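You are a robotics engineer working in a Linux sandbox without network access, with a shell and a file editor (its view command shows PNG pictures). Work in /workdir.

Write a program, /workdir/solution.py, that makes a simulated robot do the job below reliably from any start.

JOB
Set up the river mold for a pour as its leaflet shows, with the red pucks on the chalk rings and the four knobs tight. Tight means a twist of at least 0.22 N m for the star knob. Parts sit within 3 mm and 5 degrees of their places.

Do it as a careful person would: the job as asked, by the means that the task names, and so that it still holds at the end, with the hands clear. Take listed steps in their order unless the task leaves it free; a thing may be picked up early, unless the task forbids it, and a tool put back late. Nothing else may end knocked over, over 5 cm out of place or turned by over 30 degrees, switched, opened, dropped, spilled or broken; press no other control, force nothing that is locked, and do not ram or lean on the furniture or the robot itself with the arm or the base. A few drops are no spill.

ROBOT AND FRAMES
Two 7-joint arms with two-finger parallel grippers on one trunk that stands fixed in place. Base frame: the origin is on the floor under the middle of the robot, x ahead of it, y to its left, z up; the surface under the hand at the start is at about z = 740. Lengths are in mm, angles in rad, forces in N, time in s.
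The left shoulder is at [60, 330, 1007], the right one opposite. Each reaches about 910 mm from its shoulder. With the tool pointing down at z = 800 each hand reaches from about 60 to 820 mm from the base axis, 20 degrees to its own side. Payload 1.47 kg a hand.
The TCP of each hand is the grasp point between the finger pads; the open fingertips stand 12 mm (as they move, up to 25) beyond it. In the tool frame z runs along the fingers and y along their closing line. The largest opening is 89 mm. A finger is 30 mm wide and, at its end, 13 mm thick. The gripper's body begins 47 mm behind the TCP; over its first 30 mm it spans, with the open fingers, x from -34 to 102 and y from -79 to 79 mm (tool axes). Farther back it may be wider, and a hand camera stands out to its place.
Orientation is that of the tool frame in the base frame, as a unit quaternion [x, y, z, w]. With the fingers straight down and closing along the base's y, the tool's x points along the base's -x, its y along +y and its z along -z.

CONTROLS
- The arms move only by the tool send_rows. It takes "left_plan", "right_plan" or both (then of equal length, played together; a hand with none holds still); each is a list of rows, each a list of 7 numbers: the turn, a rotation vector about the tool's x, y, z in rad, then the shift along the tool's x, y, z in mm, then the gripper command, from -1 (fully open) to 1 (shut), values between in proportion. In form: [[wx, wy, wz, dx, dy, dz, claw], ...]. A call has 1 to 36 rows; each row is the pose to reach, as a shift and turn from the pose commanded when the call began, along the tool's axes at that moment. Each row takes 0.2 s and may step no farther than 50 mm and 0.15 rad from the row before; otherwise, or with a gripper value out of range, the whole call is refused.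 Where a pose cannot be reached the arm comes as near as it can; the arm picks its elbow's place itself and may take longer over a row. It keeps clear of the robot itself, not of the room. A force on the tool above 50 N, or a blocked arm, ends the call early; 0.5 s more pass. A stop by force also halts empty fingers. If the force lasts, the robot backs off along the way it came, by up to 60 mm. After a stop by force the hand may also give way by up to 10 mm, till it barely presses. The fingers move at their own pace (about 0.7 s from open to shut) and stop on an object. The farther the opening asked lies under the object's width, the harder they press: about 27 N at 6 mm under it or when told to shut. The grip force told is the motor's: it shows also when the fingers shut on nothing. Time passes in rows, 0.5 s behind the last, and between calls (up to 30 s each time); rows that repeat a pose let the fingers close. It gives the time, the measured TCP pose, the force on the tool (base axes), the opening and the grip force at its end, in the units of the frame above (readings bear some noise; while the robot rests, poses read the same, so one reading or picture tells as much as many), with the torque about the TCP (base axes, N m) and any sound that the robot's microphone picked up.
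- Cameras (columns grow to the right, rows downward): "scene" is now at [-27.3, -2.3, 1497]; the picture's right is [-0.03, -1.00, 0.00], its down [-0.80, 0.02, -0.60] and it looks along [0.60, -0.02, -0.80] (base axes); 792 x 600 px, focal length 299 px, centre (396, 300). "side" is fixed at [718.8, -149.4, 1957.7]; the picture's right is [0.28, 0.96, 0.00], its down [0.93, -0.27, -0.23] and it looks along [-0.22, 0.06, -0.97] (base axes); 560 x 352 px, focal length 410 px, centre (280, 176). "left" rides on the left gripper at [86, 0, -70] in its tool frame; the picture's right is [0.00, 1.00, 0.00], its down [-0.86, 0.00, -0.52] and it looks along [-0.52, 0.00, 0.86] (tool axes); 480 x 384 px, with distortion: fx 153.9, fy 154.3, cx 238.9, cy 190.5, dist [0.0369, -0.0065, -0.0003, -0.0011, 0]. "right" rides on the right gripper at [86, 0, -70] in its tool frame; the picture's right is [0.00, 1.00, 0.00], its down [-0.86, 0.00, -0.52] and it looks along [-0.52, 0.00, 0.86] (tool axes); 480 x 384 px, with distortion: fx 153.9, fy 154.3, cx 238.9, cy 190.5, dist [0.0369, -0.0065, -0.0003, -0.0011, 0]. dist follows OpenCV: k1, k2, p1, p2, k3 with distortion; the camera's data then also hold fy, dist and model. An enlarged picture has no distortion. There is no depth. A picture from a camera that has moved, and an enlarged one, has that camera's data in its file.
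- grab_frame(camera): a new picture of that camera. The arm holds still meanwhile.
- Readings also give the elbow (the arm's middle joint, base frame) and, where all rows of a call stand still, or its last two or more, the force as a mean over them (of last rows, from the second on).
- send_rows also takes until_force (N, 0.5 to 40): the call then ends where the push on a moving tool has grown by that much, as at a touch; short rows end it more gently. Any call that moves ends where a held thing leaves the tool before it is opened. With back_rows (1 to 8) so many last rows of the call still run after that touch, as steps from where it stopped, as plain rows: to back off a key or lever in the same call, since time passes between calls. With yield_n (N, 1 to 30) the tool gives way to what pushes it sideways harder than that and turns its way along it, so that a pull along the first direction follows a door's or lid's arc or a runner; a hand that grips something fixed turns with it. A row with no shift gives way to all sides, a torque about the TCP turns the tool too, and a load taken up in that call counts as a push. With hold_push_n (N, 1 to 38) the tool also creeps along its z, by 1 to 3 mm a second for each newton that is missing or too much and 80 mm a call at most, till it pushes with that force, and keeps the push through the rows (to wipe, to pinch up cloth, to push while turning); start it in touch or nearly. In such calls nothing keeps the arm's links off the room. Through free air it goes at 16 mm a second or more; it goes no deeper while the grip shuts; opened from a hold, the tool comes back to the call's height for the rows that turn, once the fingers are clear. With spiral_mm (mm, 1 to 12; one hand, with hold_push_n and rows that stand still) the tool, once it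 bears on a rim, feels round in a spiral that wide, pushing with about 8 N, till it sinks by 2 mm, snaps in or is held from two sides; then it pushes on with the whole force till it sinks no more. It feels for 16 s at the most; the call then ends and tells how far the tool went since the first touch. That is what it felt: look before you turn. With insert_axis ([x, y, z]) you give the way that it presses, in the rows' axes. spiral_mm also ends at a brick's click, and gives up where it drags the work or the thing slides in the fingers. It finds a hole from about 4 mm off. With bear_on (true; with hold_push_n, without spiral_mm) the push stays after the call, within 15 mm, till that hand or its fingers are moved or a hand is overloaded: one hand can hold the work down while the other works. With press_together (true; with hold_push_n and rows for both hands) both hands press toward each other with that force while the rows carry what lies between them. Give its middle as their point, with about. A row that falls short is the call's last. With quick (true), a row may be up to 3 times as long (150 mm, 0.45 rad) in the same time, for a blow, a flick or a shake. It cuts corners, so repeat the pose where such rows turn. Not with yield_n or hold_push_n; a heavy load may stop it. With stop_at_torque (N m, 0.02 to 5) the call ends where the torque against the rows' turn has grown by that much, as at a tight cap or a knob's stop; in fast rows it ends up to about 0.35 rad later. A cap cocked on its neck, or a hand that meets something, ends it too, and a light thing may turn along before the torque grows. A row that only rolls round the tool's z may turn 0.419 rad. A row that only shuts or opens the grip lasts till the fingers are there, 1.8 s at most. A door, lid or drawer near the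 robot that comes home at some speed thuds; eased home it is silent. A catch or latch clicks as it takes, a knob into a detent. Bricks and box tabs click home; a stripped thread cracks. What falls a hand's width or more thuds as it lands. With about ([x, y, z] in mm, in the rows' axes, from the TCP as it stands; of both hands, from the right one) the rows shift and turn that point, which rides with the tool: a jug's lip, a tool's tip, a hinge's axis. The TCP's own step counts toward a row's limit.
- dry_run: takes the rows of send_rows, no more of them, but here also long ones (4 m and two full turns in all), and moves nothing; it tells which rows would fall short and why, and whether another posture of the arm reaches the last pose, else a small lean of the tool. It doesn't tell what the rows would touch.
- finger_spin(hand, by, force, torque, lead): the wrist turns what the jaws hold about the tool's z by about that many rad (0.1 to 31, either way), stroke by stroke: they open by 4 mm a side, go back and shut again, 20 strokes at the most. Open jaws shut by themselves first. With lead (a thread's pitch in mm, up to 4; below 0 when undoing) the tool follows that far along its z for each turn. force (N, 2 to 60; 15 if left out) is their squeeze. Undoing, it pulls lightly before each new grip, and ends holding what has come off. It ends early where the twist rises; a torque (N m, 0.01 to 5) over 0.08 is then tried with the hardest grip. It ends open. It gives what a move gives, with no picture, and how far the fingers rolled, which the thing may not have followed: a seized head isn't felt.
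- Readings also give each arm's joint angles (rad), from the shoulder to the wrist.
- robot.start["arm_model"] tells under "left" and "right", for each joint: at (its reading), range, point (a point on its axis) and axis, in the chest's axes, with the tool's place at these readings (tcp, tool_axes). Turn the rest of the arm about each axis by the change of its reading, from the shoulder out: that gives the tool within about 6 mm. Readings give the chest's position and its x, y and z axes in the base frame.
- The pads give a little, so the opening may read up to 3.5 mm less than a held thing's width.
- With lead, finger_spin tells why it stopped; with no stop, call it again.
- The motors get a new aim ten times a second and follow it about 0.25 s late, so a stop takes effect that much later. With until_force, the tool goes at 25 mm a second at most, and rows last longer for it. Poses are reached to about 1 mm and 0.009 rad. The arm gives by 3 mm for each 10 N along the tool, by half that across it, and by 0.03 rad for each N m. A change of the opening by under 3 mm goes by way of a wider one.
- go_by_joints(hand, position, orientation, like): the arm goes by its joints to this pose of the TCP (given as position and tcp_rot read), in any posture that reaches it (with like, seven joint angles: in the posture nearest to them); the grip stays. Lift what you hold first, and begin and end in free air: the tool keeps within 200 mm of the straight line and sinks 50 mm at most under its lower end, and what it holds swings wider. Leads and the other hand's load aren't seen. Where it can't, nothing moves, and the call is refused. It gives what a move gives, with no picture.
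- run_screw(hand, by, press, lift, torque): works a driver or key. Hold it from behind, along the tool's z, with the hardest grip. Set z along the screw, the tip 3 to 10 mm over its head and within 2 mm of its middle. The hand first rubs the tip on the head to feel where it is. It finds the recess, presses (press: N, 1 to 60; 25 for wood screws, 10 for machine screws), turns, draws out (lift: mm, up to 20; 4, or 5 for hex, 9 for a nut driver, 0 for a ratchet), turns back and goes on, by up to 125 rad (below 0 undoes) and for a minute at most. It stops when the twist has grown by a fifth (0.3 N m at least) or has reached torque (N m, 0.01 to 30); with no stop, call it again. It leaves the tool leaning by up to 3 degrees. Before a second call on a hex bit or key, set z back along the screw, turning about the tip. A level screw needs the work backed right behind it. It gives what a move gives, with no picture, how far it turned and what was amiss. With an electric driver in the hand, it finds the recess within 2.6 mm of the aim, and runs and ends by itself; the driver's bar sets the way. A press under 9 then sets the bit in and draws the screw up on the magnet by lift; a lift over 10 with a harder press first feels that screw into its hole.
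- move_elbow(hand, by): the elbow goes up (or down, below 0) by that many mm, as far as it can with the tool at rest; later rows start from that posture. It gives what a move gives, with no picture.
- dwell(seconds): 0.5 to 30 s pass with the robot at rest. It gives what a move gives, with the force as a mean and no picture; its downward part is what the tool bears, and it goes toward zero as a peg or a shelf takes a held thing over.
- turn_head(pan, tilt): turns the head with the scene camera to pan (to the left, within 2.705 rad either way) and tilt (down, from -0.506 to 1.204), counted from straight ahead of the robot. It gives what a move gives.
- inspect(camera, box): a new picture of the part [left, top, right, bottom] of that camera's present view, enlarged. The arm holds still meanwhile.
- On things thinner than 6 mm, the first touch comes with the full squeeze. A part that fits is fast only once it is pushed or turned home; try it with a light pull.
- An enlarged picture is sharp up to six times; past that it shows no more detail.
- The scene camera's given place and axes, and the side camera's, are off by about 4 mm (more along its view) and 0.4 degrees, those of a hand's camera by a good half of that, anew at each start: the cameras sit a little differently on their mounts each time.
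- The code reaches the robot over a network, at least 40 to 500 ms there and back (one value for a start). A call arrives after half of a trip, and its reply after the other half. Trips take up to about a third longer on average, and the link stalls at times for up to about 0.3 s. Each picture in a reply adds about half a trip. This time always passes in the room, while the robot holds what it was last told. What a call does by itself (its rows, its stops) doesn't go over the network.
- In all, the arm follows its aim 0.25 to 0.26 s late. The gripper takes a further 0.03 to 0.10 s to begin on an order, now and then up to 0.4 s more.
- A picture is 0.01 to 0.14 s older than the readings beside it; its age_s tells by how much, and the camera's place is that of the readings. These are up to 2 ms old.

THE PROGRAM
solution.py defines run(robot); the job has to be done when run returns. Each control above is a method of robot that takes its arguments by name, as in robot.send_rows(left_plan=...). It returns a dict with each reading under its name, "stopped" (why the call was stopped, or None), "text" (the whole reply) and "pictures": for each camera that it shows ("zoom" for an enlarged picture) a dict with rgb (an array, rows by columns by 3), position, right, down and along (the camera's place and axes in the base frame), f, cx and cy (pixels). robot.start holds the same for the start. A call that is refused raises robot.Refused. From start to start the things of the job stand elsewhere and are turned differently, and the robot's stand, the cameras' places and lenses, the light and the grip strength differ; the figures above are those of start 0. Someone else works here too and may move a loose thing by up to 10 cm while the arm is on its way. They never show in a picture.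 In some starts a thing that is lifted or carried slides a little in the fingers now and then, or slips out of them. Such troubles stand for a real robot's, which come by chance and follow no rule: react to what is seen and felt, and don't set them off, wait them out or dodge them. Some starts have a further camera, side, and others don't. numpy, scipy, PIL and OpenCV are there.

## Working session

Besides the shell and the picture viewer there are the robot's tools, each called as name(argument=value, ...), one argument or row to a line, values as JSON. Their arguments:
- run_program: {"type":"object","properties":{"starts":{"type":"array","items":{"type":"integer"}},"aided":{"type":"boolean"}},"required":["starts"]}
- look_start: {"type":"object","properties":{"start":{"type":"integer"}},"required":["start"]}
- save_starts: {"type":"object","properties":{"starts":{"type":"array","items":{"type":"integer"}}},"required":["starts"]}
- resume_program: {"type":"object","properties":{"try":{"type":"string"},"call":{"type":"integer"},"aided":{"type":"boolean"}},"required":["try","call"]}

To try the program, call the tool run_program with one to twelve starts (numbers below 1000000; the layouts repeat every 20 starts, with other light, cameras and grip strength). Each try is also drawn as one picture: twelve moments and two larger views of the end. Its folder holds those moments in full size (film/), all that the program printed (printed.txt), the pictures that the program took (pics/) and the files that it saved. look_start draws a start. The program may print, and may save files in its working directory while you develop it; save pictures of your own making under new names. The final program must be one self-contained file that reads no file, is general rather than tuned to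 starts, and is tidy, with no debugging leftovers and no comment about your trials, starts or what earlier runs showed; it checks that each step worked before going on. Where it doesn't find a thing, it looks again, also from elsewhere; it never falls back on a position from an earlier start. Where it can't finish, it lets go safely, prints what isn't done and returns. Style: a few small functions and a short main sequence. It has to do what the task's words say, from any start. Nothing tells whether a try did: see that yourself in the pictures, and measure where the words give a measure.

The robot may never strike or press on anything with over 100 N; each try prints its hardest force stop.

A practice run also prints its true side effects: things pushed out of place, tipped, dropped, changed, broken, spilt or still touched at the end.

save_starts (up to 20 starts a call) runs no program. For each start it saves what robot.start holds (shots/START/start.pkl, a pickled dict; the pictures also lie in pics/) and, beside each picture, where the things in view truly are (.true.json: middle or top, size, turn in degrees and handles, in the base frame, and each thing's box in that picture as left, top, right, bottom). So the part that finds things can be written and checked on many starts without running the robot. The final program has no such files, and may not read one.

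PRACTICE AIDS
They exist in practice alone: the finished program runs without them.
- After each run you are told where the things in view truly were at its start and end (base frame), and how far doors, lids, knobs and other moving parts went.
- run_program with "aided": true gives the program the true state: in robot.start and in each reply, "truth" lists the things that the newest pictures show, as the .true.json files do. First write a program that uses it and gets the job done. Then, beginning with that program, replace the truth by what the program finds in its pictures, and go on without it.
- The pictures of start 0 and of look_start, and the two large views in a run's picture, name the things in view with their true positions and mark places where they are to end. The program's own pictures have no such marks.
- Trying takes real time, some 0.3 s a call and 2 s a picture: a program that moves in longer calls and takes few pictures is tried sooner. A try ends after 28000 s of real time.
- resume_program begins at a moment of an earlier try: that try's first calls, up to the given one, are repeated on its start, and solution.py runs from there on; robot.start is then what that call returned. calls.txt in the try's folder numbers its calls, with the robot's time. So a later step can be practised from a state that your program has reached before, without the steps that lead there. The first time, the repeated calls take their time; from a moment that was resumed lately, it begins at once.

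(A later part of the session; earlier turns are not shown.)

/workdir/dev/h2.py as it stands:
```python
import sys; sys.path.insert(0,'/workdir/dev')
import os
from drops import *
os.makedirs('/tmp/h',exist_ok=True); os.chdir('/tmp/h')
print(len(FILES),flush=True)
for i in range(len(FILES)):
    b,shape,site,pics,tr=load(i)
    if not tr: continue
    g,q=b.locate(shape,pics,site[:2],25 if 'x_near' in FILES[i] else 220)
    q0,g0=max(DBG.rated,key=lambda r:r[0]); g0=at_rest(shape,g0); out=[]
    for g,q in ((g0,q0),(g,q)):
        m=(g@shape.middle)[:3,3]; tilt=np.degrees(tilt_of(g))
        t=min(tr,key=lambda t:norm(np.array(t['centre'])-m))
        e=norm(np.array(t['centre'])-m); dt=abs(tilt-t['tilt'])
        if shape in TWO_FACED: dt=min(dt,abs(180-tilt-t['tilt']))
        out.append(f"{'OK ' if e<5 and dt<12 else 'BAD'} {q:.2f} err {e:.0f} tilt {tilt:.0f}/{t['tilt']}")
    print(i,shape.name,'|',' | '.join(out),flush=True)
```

View /workdir/dev/a.png

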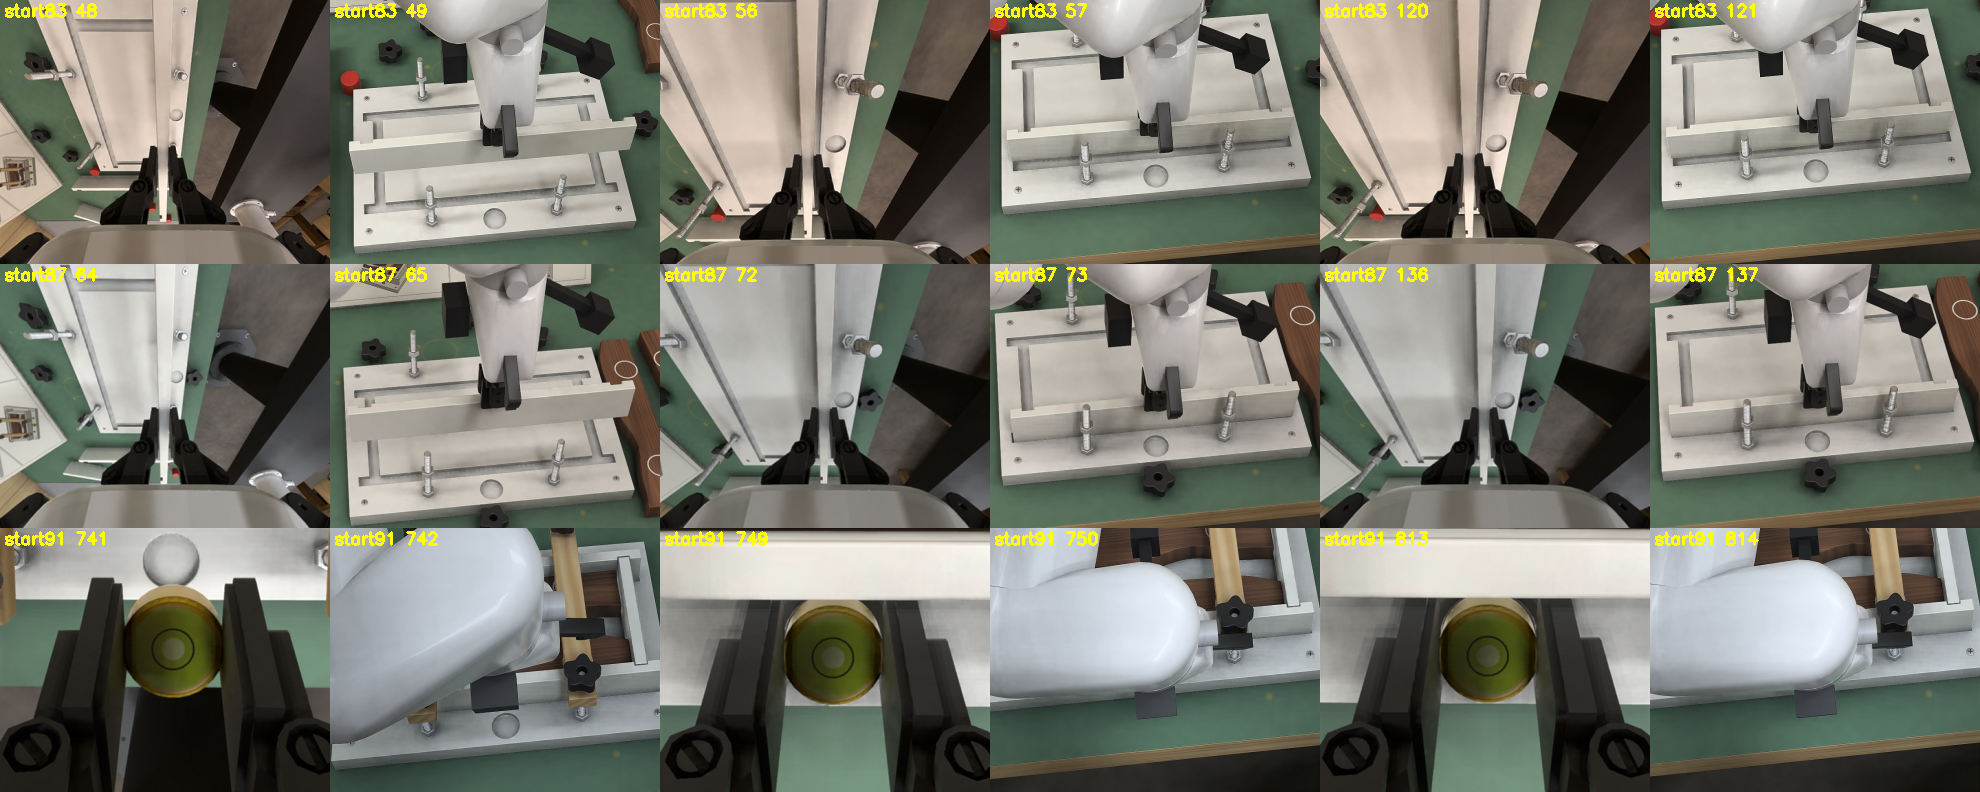

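```bash
cd /workdir && md5sum solution.py dev/final_A.py && cat /tmp/h2.txt | tail -50; pgrep -af h2.py; ls; ls src; diff -r src /tmp/src_A
```

```text
36a0fd0f34ead7e064c70885c6b1b341  solution.py
36a0fd0f34ead7e064c70885c6b1b341  dev/final_A.py
110
0 long wall | OK  0.90 err 1 tilt 0/0 | OK  0.90 err 1 tilt 0/0
1 clamp bar | OK  1.08 err 1 tilt 90/90 | OK  1.08 err 1 tilt 90/90
2 puck | OK  1.27 err 1 tilt 0/0 | OK  1.27 err 1 tilt 0/0
3 short wall | BAD 0.66 err 115 tilt 0/101 | BAD 0.66 err 115 tilt 0/101
4 knob | OK  0.97 err 2 tilt 43/43 | OK  0.97 err 2 tilt 42/43
5 slab | OK  1.18 err 1 tilt 180/180 | OK  1.18 err 1 tilt 180/180
6 level | OK  1.38 err 2 tilt 0/0 | OK  1.38 err 2 tilt 0/0
7 slab | OK  1.33 err 1 tilt 0/0 | OK  1.33 err 1 tilt 0/0
8 level | OK  1.34 err 1 tilt 180/180 | OK  1.34 err 1 tilt 180/180
9 clamp bar | OK  0.51 err 1 tilt 0/0 | OK  0.51 err 1 tilt 0/0
10 short wall | OK  0.96 err 1 tilt 90/90 | OK  0.96 err 1 tilt 90/90
11 knob | OK  0.95 err 1 tilt 91/90 | OK  0.95 err 1 tilt 91/90
12 puck | OK  0.96 err 1 tilt 26/30 | OK  0.95 err 1 tilt 27/30
13 slab | OK  1.16 err 0 tilt 0/0 | OK  1.16 err 0 tilt 0/0
14 clamp bar | OK  1.17 err 1 tilt 90/90 | OK  1.17 err 1 tilt 90/90
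15 knob | OK  1.04 err 1 tilt 180/180 | OK  1.04 err 1 tilt 180/180
16 puck | OK  1.33 err 0 tilt 27/30 | OK  1.33 err 0 tilt 27/30
17 short wall | OK  0.81 err 2 tilt 0/0 | OK  0.81 err 2 tilt 0/0
18 puck | OK  1.14 err 1 tilt 0/180 | OK  1.14 err 1 tilt 0/180
19 knob | OK  1.03 err 2 tilt 40/41 | OK  1.03 err 2 tilt 40/41
20 long wall | BAD -0.00 err 260 tilt 55/14 | BAD -0.00 err 260 tilt 55/14
21 slab | OK  0.88 err 1 tilt 180/180 | OK  0.88 err 1 tilt 180/180
22 level | OK  0.99 err 2 tilt 27/20 | OK  0.99 err 2 tilt 27/20
23 clamp bar | OK  1.35 err 1 tilt 0/0 | OK  1.35 err 1 tilt 0/0
24 slab | OK  1.27 err 1 tilt 90/90 | OK  1.27 err 1 tilt 90/90
25 clamp bar | OK  1.21 err 1 tilt 3/3 | OK  1.21 err 1 tilt 3/3
27 puck | OK  1.08 err 1 tilt 0/0 | OK  1.08 err 1 tilt 0/0
28 level | OK  1.25 err 1 tilt 0/0 | OK  1.25 err 1 tilt 0/0
29 clamp bar | OK  0.91 err 3 tilt 3/3 | OK  0.91 err 3 tilt 3/3
__pycache__
build.sh
dev
pics
runs
shots
solution.py
src
start0
a_geom.py
b_vision.py
c_arm.py
d_bench.py
dbg.py
e_1plan.py
e_2handle.py
f_main.py
x1.py
x2.py
x3.py
x4.py
x5.py
x6.py
x7.py
diff -r src/b_vision.py /tmp/src_A/b_vision.py
204,208d203
< def agreement(shape, frame, pictures, solids):
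<     """From 0 to 1: how well the pictures bear out a pose, each on its own."""
<     return np.mean([fit(shape, frame, (1, 1, 1, *0.3 / shape.levers), [picture], solids)[1] for picture in pictures])
< 
< 
261c256
<     match = (found[..., 0] * (y * y - x * x) - found[..., 1] * 2 * x * y) / (x * x + y * y + 1e-6)
---
>     agreement = (found[..., 0] * (y * y - x * x) - found[..., 1] * 2 * x * y) / (x * x + y * y + 1e-6)
264c259
<     outline = (match.clip(-0.1, 0.8) * shown).sum(axis=1) / (shown.sum(axis=1) + 1)
---
>     outline = (agreement.clip(-0.1, 0.8) * shown).sum(axis=1) / (shown.sum(axis=1) + 1)
diff -r src/d_bench.py /tmp/src_A/d_bench.py
295c295
<         sureness, frame = max(rated, key=lambda entry: entry[0] * (1 + agreement(shape, entry[1], pictures, solids)))
---
>         sureness, frame = max(rated, key=lambda entry: entry[0])
diff -r src/e_2handle.py /tmp/src_A/e_2handle.py
145c145
<     """Carries the held part to its landing. A long part that catches is aimed anew, a little along its length."""
---
>     """Carries the held part to its landing."""
148c148
<     for shift in (0, 2, -2):
---
>     for _ in range(3):
150,152c150
<         watch(bench, move, 1 + bool(shift))
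<         move.in_hand = move.in_hand @ flat(shift * move.part.shape.is_long)
<         steer(move, move.seat.entry + 4)
---
>         watch(bench, move)
```

```bash
cd /workdir && pkill -f h2.py; cat build.sh; cat src/a_geom.py src/b_vision.py
```

```text
#!/bin/bash
# build.sh [extra.py] -> solution.py with debug lines;  build.sh final -> without
cd /workdir/src
if [ "$1" = final ]; then cat a_geom.py b_vision.py c_arm.py d_bench.py e_*.py f_*.py | grep -v '#DBG' > ../solution.py
else cat a_geom.py dbg.py b_vision.py c_arm.py d_bench.py e_*.py f_*.py $1 > ../solution.py; fi
python3 -m py_compile ../solution.py && wc -l ../solution.py
"""Sets up the river mold: walls, slabs, pucks, clamp bars, knobs and level, in the leaflet's order.

Lengths are in mm and angles in rad. A pose is a 4 x 4 matrix. A part's frame lies in the middle of
its top face with x along the part; the mold's frame lies in the middle of the base plate's top face,
with y along the plate and the level's pocket toward -x.
"""
import collections
import contextlib
import functools
import itertools
import math
import random

import cv2
import numpy as np
from scipy.interpolate import PchipInterpolator
from scipy.optimize import least_squares
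from scipy.spatial import cKDTree
from scipy.spatial.transform import Rotation

PI = math.pi
TABLE = 740.0
ROOMY = 25.0
UP = np.array([0.0, 0.0, 1.0])


# ---------------------------------------------------------------- poses

def pose(position=(0, 0, 0), turn=(0, 0, 0)):
    matrix = np.eye(4)
    matrix[:3, :3] = Rotation.from_rotvec(turn).as_matrix()
    matrix[:3, 3] = position
    return matrix


def flat(x=0.0, y=0.0, z=0.0, yaw=0.0):
    return pose((x, y, z), (0, 0, yaw))


def nudged(frame, step):
    """The frame shifted by step[:3] and turned by step[3:], in its own axes."""
    return frame @ pose(step[:3], step[3:])


def offset(frame, other):
    """The step that leads from one frame to the other."""
    between = inverse(frame) @ other
    return np.r_[between[:3, 3], Rotation.from_matrix(between[:3, :3]).as_rotvec()]


def inverse(frame):
    return np.linalg.inv(frame)


def carry_points(frame, points):
    return np.asarray(points) @ frame[:3, :3].T + frame[:3, 3]


def raised(frame, by):
    return flat(z=by) @ frame


def yaw_of(frame):
    return math.atan2(frame[1, 0], frame[0, 0])


def tilt_of(frame):
    return math.acos(np.clip(frame[2, 2], -1, 1))


def wrap(angle, period=2 * PI):
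    return (angle + period / 2) % period - period / 2


def norm(vectors):
    return np.linalg.norm(vectors, axis=-1)


def apart(frame, other):
    return norm(frame[:2, 3] - other[:2, 3])


def box(frame, low, high):
    """A solid: the pose of its middle and its half sizes."""
    low, high = np.array(low, float), np.array(high, float)
    return frame @ pose((low + high) / 2), np.abs(high - low) / 2


# ---------------------------------------------------------------- the kit

def rectangle(half_x, half_y):
    return np.array([(-half_x, -half_y), (half_x, -half_y), (half_x, half_y), (-half_x, half_y)], float)


def circle(radius, x=0.0, y=0.0, count=24):
    angles = np.arange(count) * 2 * PI / count
    return np.c_[x + radius * np.cos(angles), y + radius * np.sin(angles)]


def along_outline(outline, spacing):
    """Points along a closed outline and its direction at each."""
    points, directions = [], []
    for start, end in zip(outline, np.roll(outline, -1, axis=0)):
        length = norm(end - start)
        count = max(1, round(length / spacing), 3 * (length > 10))
        points += [start + (end - start) * (i + 0.5) / count for i in range(count)]
        directions += [(end - start) / length] * count
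    return np.array(points), np.array(directions)


def prism_edges(outline, depth, rounding):
    """Points on a prism's edges, each as: place, direction, the normals of its two faces, and whether it
    is rounded, so that it shows only against what lies behind it."""
    edges, size = [], np.abs(outline).max()
    for point, way in zip(*along_outline(outline, np.interp(size, (20, 160), (2, 6)))):
        outward = np.array([way[1], -way[0], 0])
        for z, face in ((0, UP), (-depth, -UP)):
            edges.append((*(*point, z) - 0.3 * rounding * (outward + face), *way, 0, *face, *outward, rounding > 0))
    ways = np.roll(outline, -1, axis=0) - outline
    for corner, before, after in zip(outline, np.roll(ways, 1, axis=0), ways):
        is_round, turn = size < 30, np.linalg.det([before, after]) / norm(before) / norm(after)
        if turn > 0.2 and (is_round or min(norm(before), norm(after)) > 10):
            faces = [np.array([way[1], -way[0], 0]) / norm(way) for way in (before, after)]
            edges += [(*corner, -z, *UP, *faces[0], *faces[1], is_round) for z in np.arange(3, depth - 2, 4)]
    return edges


def drawn_edges(outline, z=0.0, face=UP):
    spacing = np.interp(np.ptp(outline, axis=0).max(), (40, 320), (2, 6))
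    return [(*point, z, *way, 0, *face, *face, False) for point, way in zip(*along_outline(outline, spacing))]


def prism_skin(outline, depth):
    """Evenly spread points on a prism's faces, each with its normal."""
    pitch = np.interp(np.abs(outline).max(), (20, 160), (2, 5))
    grid = itertools.product(*[np.arange(side.min() + pitch / 2, side.max(), pitch) for side in outline.T])
    skin = [(x, y, z, *face) for x, y in grid if cv2.pointPolygonTest(np.float32(outline), (x, y), False) > 0
            for z, face in ((0, UP), (-depth, -UP))]
    return skin + [(*point, -z, way[1], -way[0], 0) for point, way in zip(*along_outline(outline, pitch))
                   for z in np.arange(pitch / 2, depth, pitch)]


class Shape:
    """A prism, with its colours (the top's first) and the points of its edges that a camera may see."""

    def __init__(self, name, outline, height, colours, stands_out, period, marks=(), spots=(), side=None, rounding=0.0):
        self.name, self.outline, self.height, self.period = name, np.array(outline, float), height, period
        self.colours, self.stands_out = np.reshape(colours, (-1, 3)), np.array(stands_out, np.float32)
        self.half, self.side = np.abs(self.outline).max(axis=0), side or height
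        self.is_long, self.reach = self.half[0] > 30, math.hypot(*self.half, height)
        self.levers = np.maximum((height / 2, self.half[0], self.half[0]), self.half[1])
        self.middle = pose((0, 0, -height / 2))
        self.spots = np.array(spots, float).reshape(-1, 2)
        rim, ways = along_outline(self.outline, 1.0)
        self.rim, self.outward = cKDTree(rim), ways[:, ::-1] * (1, -1)
        self.edges = np.array(sum(marks, prism_edges(self.outline, self.side, rounding)), float)
        self.skin = np.array(prism_skin(self.outline, self.side))
        self.points, self.ways = self.edges[:, :3], self.edges[:, 3:6]

    def shown_from(self, eye, chosen=slice(None)):
        """Which edge points show to a camera at that place in the shape's frame."""
        edges = self.edges[chosen]
        rays = eye[..., None, :] - edges[:, :3]
        a, b = [np.einsum("...ij,ij->...i", rays, face) / norm(rays) for face in (edges[:, 6:9], edges[:, 9:12])]
        return (np.maximum(a, b) > 0.03) & ~((edges[:, 12] > 0) & (np.minimum(a, b) > 0.1))

    def corners(self, frame, margin=0.0):
        x, y = self.half + margin
        return carry_points(frame, list(itertools.product((-x, x), (-y, y), (margin, -self.height - margin))))

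    def flipped(self, frame):
        """The pose with top and bottom exchanged."""
        return frame @ pose((0, 0, -self.side), (0, PI, 0))

    def solid(self, frame):
        return box(frame, (*-self.half, -self.height), (*self.half, 0))

    def clearance(self, frame, points):
        """How far the points keep from the shape."""
        local = carry_points(inverse(frame @ self.middle), points)
        local = local[(np.abs(local) < np.r_[self.half, self.height / 2] + ROOMY).all(axis=1)]
        beside, nearest = self.rim.query(local[:, :2])
        beside *= np.sign(((local[:, :2] - self.rim.data[nearest]) * self.outward[nearest]).sum(axis=1))
        return np.maximum(beside, np.abs(local[:, 2]) - self.height / 2).min(initial=ROOMY)


def long_wall_outline():
    notched = [(155, 6), (142.6, 6), (142.6, 2), (129.4, 2), (129.4, 6)]
    return [(-155, -6), (155, -6)] + notched + [(-x, y) for x, y in reversed(notched)]


def slab_outline():
    widths = {-129: 44.2, -100: 42.2, -75: 38.3, -44: 33.4, -20: 36.8, 0: 43.4, 22: 46.7,
              52: 46.0, 80: 46.6, 100: 43.2, 129: 35.0}
    x = np.linspace(129, -129, 44)
    live_edge = np.c_[x, PchipInterpolator(list(widths), list(widths.values()))(x) - 23.4]
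    return [(-129, -23.4), (129, -23.4), *live_edge]


def knob_outline():
    angles = np.arange(40) * 2 * PI / 40
    return (14.9 + 2.5 * np.sin(5 * angles))[:, None] * np.c_[np.cos(angles), np.sin(angles)]


def groove_outline():
    quarter = [(72.6, 155.6), (59.4, 155.6), (59.4, 142.6)]
    half = quarter + [(-x, y) for x, y in reversed(quarter)]
    return np.array(half + [(-x, -y) for x, y in half])


BRIGHT, REDDISH = (0.33, 0.33, 0.33), (1.5, -1.5, 0)
PLATE = Shape("base plate", rectangle(112, 168), 19, (1, 1, 1), BRIGHT, 2 * PI, side=18,
              marks=map(drawn_edges, [groove_outline(), rectangle(59.4, 129.4), circle(13.6, -93)]))
LONG_WALL = Shape("long wall", long_wall_outline(), 44, (1.1, 1.1, 1.1), BRIGHT, 2 * PI,
                  spots=[(x, 4) for x in (-139, -136, -133, 133, 136, 139)])
SHORT_WALL = Shape("short wall", rectangle(63.5, 6), 44, (1.1, 1.1, 1.1), BRIGHT, PI)
SLAB = Shape("slab", slab_outline(), 22, (0.51, 0.38, 0.3), REDDISH, 2 * PI,
             marks=[drawn_edges(circle(r, x, -8.3)) for x in (-75, 75) for r in (13.9, 15.3)],
             spots=[circle(14.6, x, -8.3) for x in (-75, 75)])
PUCK = Shape("puck", circle(13.1), 22, [(0.86, 0.28, 0.26), (0.5, 0.11, 0.1)], REDDISH, 0, rounding=1.5)
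BAR = Shape("clamp bar", rectangle(106, 13), 16, (0.91, 0.77, 0.6), (1, 0, -0.3), PI,
            marks=[drawn_edges(circle(5, x, count=12), *face) for x in (-90, 90) for face in ((0, UP), (-16, -UP))],
            spots=[circle(2, x) for x in (-90, 90)])
KNOB = Shape("knob", knob_outline(), 20, [(0.19, 0.2, 0.19), (0.6, 0.42, 0.15)], (0, -1.5, 0), 2 * PI / 5, side=10,
             marks=[drawn_edges(circle(5, count=16)), *[drawn_edges(circle(r), -20, -UP) for r in (4, 8.5)]])
KNOB.skin = np.vstack([KNOB.skin, np.array(prism_skin(circle(8.5), 10)) - (0, 0, 10, 0, 0, 0)])
LEVEL = Shape("level", circle(13.1), 15, [(0.94, 0.98, 0.33), (0.85, 0.72, 0.15)], (0.6, 0.6, -1.2), 0, rounding=1.5,
              marks=[drawn_edges(circle(r)) for r in (4.9, 5.5)], spots=circle(2))
STUD = Shape("stud", circle(4, count=12), 72.5, (0.8, 0.8, 0.8), BRIGHT, 0)
NUT = Shape("nut", circle(7.5, count=12), 44, (0.8, 0.8, 0.8), BRIGHT, 0)
LEAFLET_FOOT = Shape("leaflet", rectangle(210, 12), 1, (1, 1, 1), BRIGHT, PI)
WALLS = (LONG_WALL, SHORT_WALL)
TWO_FACED = (*WALLS, PUCK, BAR)
KIT = {LONG_WALL: 2, SHORT_WALL: 2, SLAB: 2, PUCK: 4, BAR: 2, KNOB: 4, LEVEL: 1}


# ---------------------------------------------------------------- seeing

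class Picture:
    """An enlarged (undistorted) picture; frame is its camera's pose, with x right, y down and z along."""

    def __init__(self, data, mount=np.eye(4), white=(210, 210, 210)):
        self.given, self.arm_solids = np.eye(4), []
        self.given[:3, :3] = Rotation.from_matrix(np.c_[data["right"], data["down"], data["along"]]).as_matrix()
        self.given[:3, 3] = data["position"]
        self.frame = self.given @ mount
        self.f, self.centre = data["f"], np.array([data["cx"], data["cy"]], float)
        self.size = np.array(data["rgb"].shape[1::-1])
        self.image = cv2.GaussianBlur(data["rgb"].astype(np.float32), (0, 0), 0.8) / np.float32(white)

    def project(self, points):
        local = carry_points(inverse(self.frame), points)
        return self.centre + self.f * local[..., :2] / np.maximum(local[..., 2:], 1e-3)

    def holds(self, pixels, margin=3):
        return ((pixels > margin) & (pixels < self.size - margin)).all(axis=-1)

    def colours(self, pixels):
        pixels = np.clip(pixels - 0.5, -9, 9999).astype(np.float32)
        return cv2.remap(self.image, pixels[..., 0], pixels[..., 1], cv2.INTER_LINEAR, borderMode=cv2.BORDER_REPLICATE)

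    def sees(self, points, solids):
        """Which points lie in the picture with none of the solids before them."""
        seen = self.holds(self.project(points))
        for frame, half in (*solids, *self.arm_solids):
            into = inverse(frame)
            start = carry_points(into, points)
            ray = carry_points(into, self.frame[:3, 3]) - start + 1e-9
            first, second = (-half - start) / ray, (half - start) / ray
            enters = np.maximum(np.minimum(first, second).max(axis=1), 1.5 / norm(ray))
            leaves = np.maximum(first, second).min(axis=1)
            seen &= (enters > leaves) | (leaves > 1)
        return seen


def edge_profiles(shape, frame, pictures, solids, reach):
    """For each visible edge point: how a step of the frame moves it across its edge (in pixels), the
    contrast found across that edge, and the size of a pixel there."""
    slopes, profiles, pixel_sizes = [np.zeros((0, 6))], [np.zeros((0, 2 * reach + 1))], [np.zeros(0)]
    for picture in pictures:
        eye = carry_points(inverse(frame), picture.frame[:3, 3])
        keep = shape.shown_from(eye) & picture.sees(carry_points(frame, shape.points), solids)
        if not keep.any():
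            continue
        points = shape.points[keep]
        pixels = picture.project(carry_points(frame, points))
        along = picture.project(carry_points(frame, points + 0.1 * shape.ways[keep])) - pixels
        along /= norm(along)[:, None] + 1e-9
        across = along[:, ::-1] * (1, -1)
        moved = [picture.project(carry_points(nudged(frame, step), points)) for step in np.eye(6) * 1e-4]
        slopes.append(((np.array(moved) - pixels) * across).sum(axis=2).T / 1e-4)
        line = pixels[:, None] + across[:, None] * np.arange(-reach - 1, reach + 2)[:, None]
        colours = sum(picture.colours(line + k * along[:, None]) for k in (-1.5, 0, 1.5)) / 3
        profiles.append(norm(colours[:, 2:] - colours[:, :-2]) / np.sqrt(norm(colours[:, 1:-1]) + 0.1))
        pixel_sizes.append(norm(points - eye) / picture.f)
    return np.vstack(slopes), np.vstack(profiles), np.concatenate(pixel_sizes)


def edge_peaks(profiles):
    """The strength (0 to 1) of the edges in contrast profiles, and where exactly they lie."""
    left, middle, right = profiles[:, :-2], profiles[:, 1:-1], profiles[:, 2:]
    is_peak = (middle >= left) & (middle > right) & (middle > 0.015)
    shift = 0.5 * (left - right) / np.minimum(left - 2 * middle + right, -1e-9)
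    return is_peak * middle / (middle + 0.08), np.arange(middle.shape[1]) - middle.shape[1] // 2 + shift * is_peak


def best_step(slopes, strength, spread):
    """The step within the spread that puts the most edge points on edges, searched coarse to fine."""
    best, width = np.zeros(6), 2.0 * spread
    gain = np.sqrt((slopes ** 2).mean(axis=0))
    rows, middle = np.arange(len(slopes)), strength.shape[1] // 2
< truncated lines 318-325 >
...7 * (pitch * gain).max()))
        for _ in range(tolerance):
            beside = np.maximum(np.roll(soft, 1, axis=1), np.roll(soft, -1, axis=1))
            soft = np.maximum(soft, beside * 0.6 ** (1 / tolerance))
        columns = np.clip(np.rint(steps @ slopes.T).astype(int) + middle, 0, 2 * middle)
        score = soft[rows, columns].mean(axis=1) - 0.004 * ((steps / spread) ** 2).sum(axis=1)
        best, width = steps[score.argmax()], np.where(counts > 0, 1.5 * pitch, width)
        if (width * gain).max() < 2:
            break
    return best


def fit(shape, guess, spread, pictures, solids=()):
    """The pose near the guess at which the shape's edges match the pictures, and the share that does.
    The spread tells, for each of the frame's shifts and turns, how far off the guess may be."""
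    spread, frame = np.array(spread, float), guess
    slopes = edge_profiles(shape, frame, pictures, solids, 1)[0]
    if len(slopes) < 10:
        return guess, 0.0
    reach = int(min(2.5 * np.percentile(norm(slopes * spread), 90) + 4, 150))
    slopes, profiles, _ = edge_profiles(shape, frame, pictures, solids, reach)
    frame = nudged(frame, best_step(slopes, edge_peaks(profiles)[0], spread))
    for window in (2.5, 1.5, 1.0, 0.8):
        slopes, profiles, pixel_sizes = edge_profiles(shape, frame, pictures, solids, 8)
        if len(slopes) < 10:
            return guess, 0.0
        strength, places = edge_peaks(profiles)
        scale = window * np.maximum(1, 0.3 / pixel_sizes)[:, None]
        weights = strength / (1 + (places / scale) ** 2) ** 2
        rows, chosen = np.arange(len(slopes)), weights.argmax(axis=1)
        weights, misses = weights[rows, chosen], places[rows, chosen]
        trusted = slopes.T * weights * np.minimum(1, pixel_sizes / 0.5) ** 2
        pull = trusted @ misses + offset(frame, guess) / spread ** 2
        frame = nudged(frame, np.linalg.solve(trusted @ slopes + np.diag(spread ** -2), pull))
    telling = slopes[:, :2] ** 2 * pixel_sizes[:, None] ** 2 + 0.01
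    return frame, (np.minimum(weights / 0.3, 1) @ telling / telling.sum(axis=0)).prod() ** 0.5


def fit_plate(guess, pictures):
    """Fits the base plate from several starts, since its many parallel edges can be taken for each other."""
    starts = [flat(x, y, z) @ guess for x in (0, -11, 11) for y, z in ((0, 0), (-11, 0), (11, 0), (0, -10), (0, 10))]
    fits = [fit(PLATE, start, (4, 4, 4, 0.005, 0.005, 0.015), pictures) for start in starts]
    return fit(PLATE, max(fits, key=lambda entry: entry[1])[0], (1.5, 1.5, 1.5, 0.005, 0.005, 0.005), pictures)


def colour_match(colour, colours, shading=0.35):
    """From 0 to 1: how like the colour the colours are."""
    ratio = np.log((colours + 0.08) / (colour + 0.08))
    shade = ratio.mean(axis=-1)
    return np.exp(-(shade / shading) ** 2 - (norm(ratio - shade[..., None]) / 0.3) ** 2)


def top_colours(shape, frame, pictures, solids=()):
    rim, ways = along_outline(shape.outline, 8)
    points = carry_points(frame, np.c_[rim + 4.5 * ways[:, ::-1] * (-1, 1), np.zeros(len(rim))])
    return np.vstack([p.colours(p.project(points)[None])[0][p.sees(points, solids)] for p in pictures])


def plan_view(pictures, area, z, pitch):
    """The pictures laid out on the plane at height z, with x down the rows and y along the columns."""
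    x, y = np.meshgrid(np.arange(*area[0], pitch), np.arange(*area[1], pitch), indexing="ij")
    points = np.stack([x, y, np.full_like(x, z)], axis=-1)
    view, best = np.zeros(points.shape, np.float32), np.full(x.shape, -np.inf)
    for picture in pictures:
        pixels = picture.project(points)
        depth = np.minimum(pixels, picture.size - pixels).min(axis=-1)
        view[depth > best] = picture.colours(pixels)[depth > best]
        best = np.maximum(best, depth)
    return view


def candidates(shape, pictures, area, z):
    """Level poses with the top at height z at which the shape's outline and colour show best."""
    pitch = 2.0 if shape.half.max() > 30 else 1.0
    size = int(norm(shape.half) / pitch) + 2
    area = np.array(area, float) + np.array([-size, size]) * pitch
    view = plan_view(pictures, area, z, pitch)
    relief = cv2.GaussianBlur(view @ shape.stands_out, (0, 0), 0.7)
    slope = np.stack(np.gradient(relief), axis=-1)
    slope = cv2.GaussianBlur(slope / (norm(slope)[..., None] + 0.04), (0, 0), 0.7)
    features = np.dstack([slope, colour_match(shape.colours[0], view)]).astype(np.float32)
    rim, ways = along_outline(shape.outline, pitch)
    inward = ways[:, ::-1] * (-1, 1)
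    period = PI if shape is LONG_WALL else shape.period
    scores, yaws = 0.0, 0.0
    for yaw in np.arange(0, period or 1e-3, 2.5 * pitch / norm(shape.half)):
        turn = flat(yaw=yaw)[:2, :2]
        template = np.zeros((2 * size + 1, 2 * size + 1, 3), np.float32)
        for depth, values in ((0, np.c_[inward @ turn.T, np.zeros(len(rim))]), (4.5, (0, 0, 0.4))):
            cells = np.rint((rim + depth * inward) @ turn.T / pitch).astype(int) + size
            np.add.at(template, tuple(cells.T), np.divide(values, len(rim)))
        score = cv2.matchTemplate(features, template, cv2.TM_CCORR)
        scores, yaws = np.maximum(scores, score), np.where(score > scores, yaw, yaws)
    tops = np.argwhere((scores == cv2.dilate(scores, np.ones((11, 11)))) & (scores > 0.4))
    tops = sorted(map(tuple, tops), key=lambda cell: -scores[cell])
    return [flat(*(area[:, 0] + (np.array(cell) + size) * pitch), z, yaws[cell]) for cell in tops]


def spot_contrast(shape, frame, pictures, solids):
    """How much the shape's notches, holes or rings stand out from its top."""
    points = carry_points(frame, np.c_[shape.spots, np.zeros(len(shape.spots))])
    spots = np.vstack([p.colours(p.project(points)[None])[0][p.sees(points, solids)] for p in pictures])
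    top = top_colours(shape, frame, pictures, solids)
    return norm(spots - np.median(top, axis=0)).mean() if len(spots) and len(top) else 0.0


def telltales(shape, frame, pictures, solids):
    """From 0 to 0.3: how clearly the marks show that tell a part's top from its bottom."""
    if shape is KNOB:
        hub = carry_points(frame, np.c_[circle(5), np.full(24, -16)])
        return 0.3 * np.mean([colour_match(shape.colours[1], p.colours(p.project(hub)[None]), 0.8) for p in pictures])
    return 0 if shape in TWO_FACED else min(spot_contrast(shape, frame, pictures, [*solids, shape.solid(frame)]), 0.3)


def likeness(shape, frame, share, pictures, solids):
    """From 0 to 1: how sure it is that the shape lies there, by its edges and its colour."""
    colours = top_colours(shape, frame, pictures, solids)
    return share * np.minimum(colour_match(shape.colours[0], colours) / 0.4, 1).mean() if len(colours) else 0.0


def agreement(shape, frame, pictures, solids):
    """From 0 to 1: how well the pictures bear out a pose, each on its own."""
    return np.mean([fit(shape, frame, (1, 1, 1, *0.3 / shape.levers), [picture], solids)[1] for picture in pictures])


def settle(shape, guess, pictures, solids, play=2.5):
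    """The pose of a part that has slid by about the play from the guess, and the share of its edges that fit."""
    upward = np.abs(guess[2, :3])
    turn = 0.8 * play / norm(shape.half) if shape.period or upward[2] < 0.9 else 0
    spread = np.r_[np.maximum(play * np.sqrt(np.abs(1 - upward ** 2)), 0.4), np.maximum(turn * upward, 0.003)]
    frame, share = fit(shape, guess, spread, pictures, solids)
    settled = flat(yaw=yaw_of(frame @ inverse(guess))) @ guess
    settled[:2, 3] = frame[:2, 3]
    return settled, share


# ---------------------------------------------------------------- finding a part in any pose

def clue_maps(shape, picture, things, pixel_size):
    """What a picture shows that no known thing explains: its edges, as vectors with twice their angle, and
    where the shape's colours stand out."""
    image = cv2.medianBlur(picture.image, 5)
    slope = cv2.Sobel(image, -1, 1, 0) + 1j * cv2.Sobel(image, -1, 0, 1)
    slope = np.sqrt((slope ** 2).sum(axis=2) / 16 / (norm(image) + 0.1))
    ridge = cv2.Canny(np.int16(2000 * slope.real), np.int16(2000 * slope.imag), 30, 50, L2gradient=True)
    tint = np.minimum(np.max([colour_match(shade * colour, image, 0.4) for colour in shape.colours
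                              for shade in (1.8, 1, 0.5)], axis=0) / 0.5, 1)
    red, green, blue = np.moveaxis(np.log(image + 0.08), -1, 0)
    is_table = np.minimum(green - np.maximum(red, blue), 0.3 - np.abs(red - blue))
    tint *= np.interp(is_table, (0.04, 0.1), (1, 0)).astype(np.float32)
    tint = (tint - cv2.GaussianBlur(tint, (0, 0), 30 / pixel_size)).clip(-0.3, 0.5) * 2 - 0.5 * (1 - tint)
    for thing in things:
        edges = thing.shape.edges[thing.shape.shown_from(carry_points(inverse(thing.frame), picture.frame[:3, 3]))]
        ends = [picture.project(carry_points(thing.frame, edges[:, :3] + s * edges[:, 3:6])) for s in (-3, 3)]
        ends = np.stack(ends, axis=1).clip(-9999, 9999).astype(np.int32)
        cv2.polylines(ridge, ends, False, 0, 4)
        if colour_match(thing.shape.colours[0], shape.colours[0]) > 0.3:
            cv2.fillConvexPoly(tint, cv2.convexHull(ends.reshape(-1, 2)), 0)
    edges = (ridge > 0) * slope ** 2 / (np.abs(slope) + 1e-6) / (np.abs(slope) + 0.05)
    return np.dstack([edges.real, edges.imag, tint]).astype(np.float32)


def pose_scores(shape, middles, turns, picture, clues, samples):
    """How well the shape matches a picture's clues, for many poses of its middle at once."""
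    axes = (turns.as_matrix().transpose(0, 2, 1) @ picture.frame[:3, :3]).astype(np.float32)
    origins = carry_points(inverse(picture.frame), middles).astype(np.float32)[:, None]
    eyes = -(axes * origins).sum(axis=2)

    def clues_at(points):
        local = np.float32(points - shape.middle[:3, 3]) @ axes + origins
        rays = local[..., :2] / np.maximum(local[..., 2:], 1)
        return rays, cv2.remap(clues, np.float32(picture.f * rays + picture.centre - 0.5), None, cv2.INTER_LINEAR)

    chosen, skin = samples
    rays, found = clues_at(shape.points[chosen])
    ways = np.float32(shape.ways[chosen]) @ axes
    x, y = np.moveaxis(ways[..., :2] - rays * ways[..., 2:], -1, 0)
    match = (found[..., 0] * (y * y - x * x) - found[..., 1] * 2 * x * y) / (x * x + y * y + 1e-6)
    shown = shape.shown_from(eyes + shape.middle[:3, 3], chosen)
    facing = np.maximum(eyes / norm(eyes)[:, None] @ skin[:, 3:].T, 0)
    outline = (match.clip(-0.1, 0.8) * shown).sum(axis=1) / (shown.sum(axis=1) + 1)
    return outline + (clues_at(skin[:, :3])[1][..., 2] * facing).mean(axis=1) / np.sqrt(facing.mean(axis=1) + 0.01)


def resting_turns(shape, count, chance):
    """Random turns, most of them with a face or a side down."""
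    rolls = np.where(chance.random(count) < 0.7, chance.integers(4, size=count), 4 * chance.random(count)) * PI / 2
    pitches = chance.normal(size=count) * chance.choice([0.02, 15 / shape.half[0] if shape.is_long else 0.1], count)
    return Rotation.from_euler("xyz", np.c_[rolls, pitches, chance.uniform(0, 2 * PI, count)])


def random_rests(shape, site, radius, count, chance):
    """Middles and turns in which the shape may have come to rest near the site."""
    turns = resting_turns(shape, count, chance)
    lowest = np.abs(turns.as_matrix()[:, 2]) @ np.r_[shape.half, shape.height / 2]
    heights = TABLE + lowest + chance.choice([0, 0, 0, 19, 19, 40, 57, 75], count) * chance.uniform(0.6, 1.2, count)
    return np.c_[site + chance.uniform(-radius, radius, (count, 2)), heights], turns


def best_apart(shape, scores, middles, turns, by_turn):
    """The indices of the poses, best first, that are the best of their neighbourhood."""
    order = np.argsort(-scores)[:20000]
    axes = turns[order].as_matrix() * by_turn
    cells = np.rint(np.c_[middles[order] / max(15, shape.half[0] / 3), axes[:, :, 2], axes[:, :, 1] * shape.is_long])
    return order[np.sort(np.unique(cells, axis=0, return_index=True)[1])]


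def varied(shape, middles, turns, size, chance, count=12000):
    """Many poses near the given ones, and these too. Some copies of a small part get a new turn altogether."""
    parents, is_copy = np.arange(count) % len(middles), np.arange(count) >= len(middles)
    steps = chance.normal(size=(count, 6)) * (size * chance.random(count) * is_copy)[:, None]
    middles = middles[parents] + turns[parents].apply(steps[:, :3] * (1 + 3 * shape.is_long, 1, 1))
    turns = turns[parents] * Rotation.from_rotvec(1.5 * steps[:, 3:] / shape.levers)
    anew = is_copy & (chance.random(count) < 0.4 * (not shape.is_long))
    quaternions = np.where(anew[:, None], resting_turns(shape, count, chance).as_quat(), turns.as_quat())
    return middles, Rotation.from_quat(quaternions)


def hunt(shape, pictures, things, can_rest, site, radius):
    """Scores and poses, near the site, in which the shape matches the pictures however it lies. Many random
    poses are scored on blurred clues; the best are varied while the blur shrinks."""
    chance = np.random.default_rng(0)
    pixel_sizes = [norm(picture.frame[:3, 3] - (*site, TABLE)) / picture.f for picture in pictures]
    clues = [clue_maps(shape, picture, things, size) for picture, size in zip(pictures, pixel_sizes)]
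    middles, turns = random_rests(shape, site, radius, 150000, chance)
    for blur in np.array([6, 5, 4, 3, 3, 2, 2, 1.5, 1, 1]) ** (1 if shape.is_long else 0.8):
        count = 64 if blur > 3 else 128
        samples = chance.permutation(len(shape.points))[:count], chance.permutation(shape.skin)[:count]
        scores = np.where(can_rest(shape, middles), 0.0, -3.0)
        for picture, clue, sigma in zip(pictures, clues, np.maximum(blur / np.array(pixel_sizes), 0.8)):
            blurred = cv2.GaussianBlur(clue, (0, 0), sigma) * np.float32([2.5 * sigma, 2.5 * sigma, 1])
            for batch in np.array_split(np.arange(len(middles)), len(middles) // 5000):
                scores[batch] += pose_scores(shape, middles[batch], turns[batch], picture, blurred, samples)
        best = best_apart(shape, scores, middles, turns, shape.is_long or radius < 100 or blur < 2)[:int(50 * blur)]
        found = [(scores[i] / len(pictures), pose(middles[i], turns[i].as_rotvec()) @ inverse(shape.middle))
                 for i in best[:8]]
        middles, turns = varied(shape, middles[best], turns[best], blur, chance)
    return found


def at_rest(shape, frame):
    """The pose, top up if both faces are alike, made level if it nearly is, and put on the table if it is near."""
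    middle = (shape.flipped(frame) if shape in TWO_FACED and frame[2, 2] < 0 else frame) @ shape.middle
    upward = max(np.vstack([np.eye(3), -np.eye(3)]), key=lambda axis: axis @ middle[2, :3])
    turn = np.cross(upward, middle[2, :3])
    frame = middle @ pose(turn=turn * (norm(turn * shape.levers) < 3)) @ inverse(shape.middle)
    gap = carry_points(frame, shape.points)[:, 2].min() - TABLE
    return raised(frame, -gap * (gap < 4))
```

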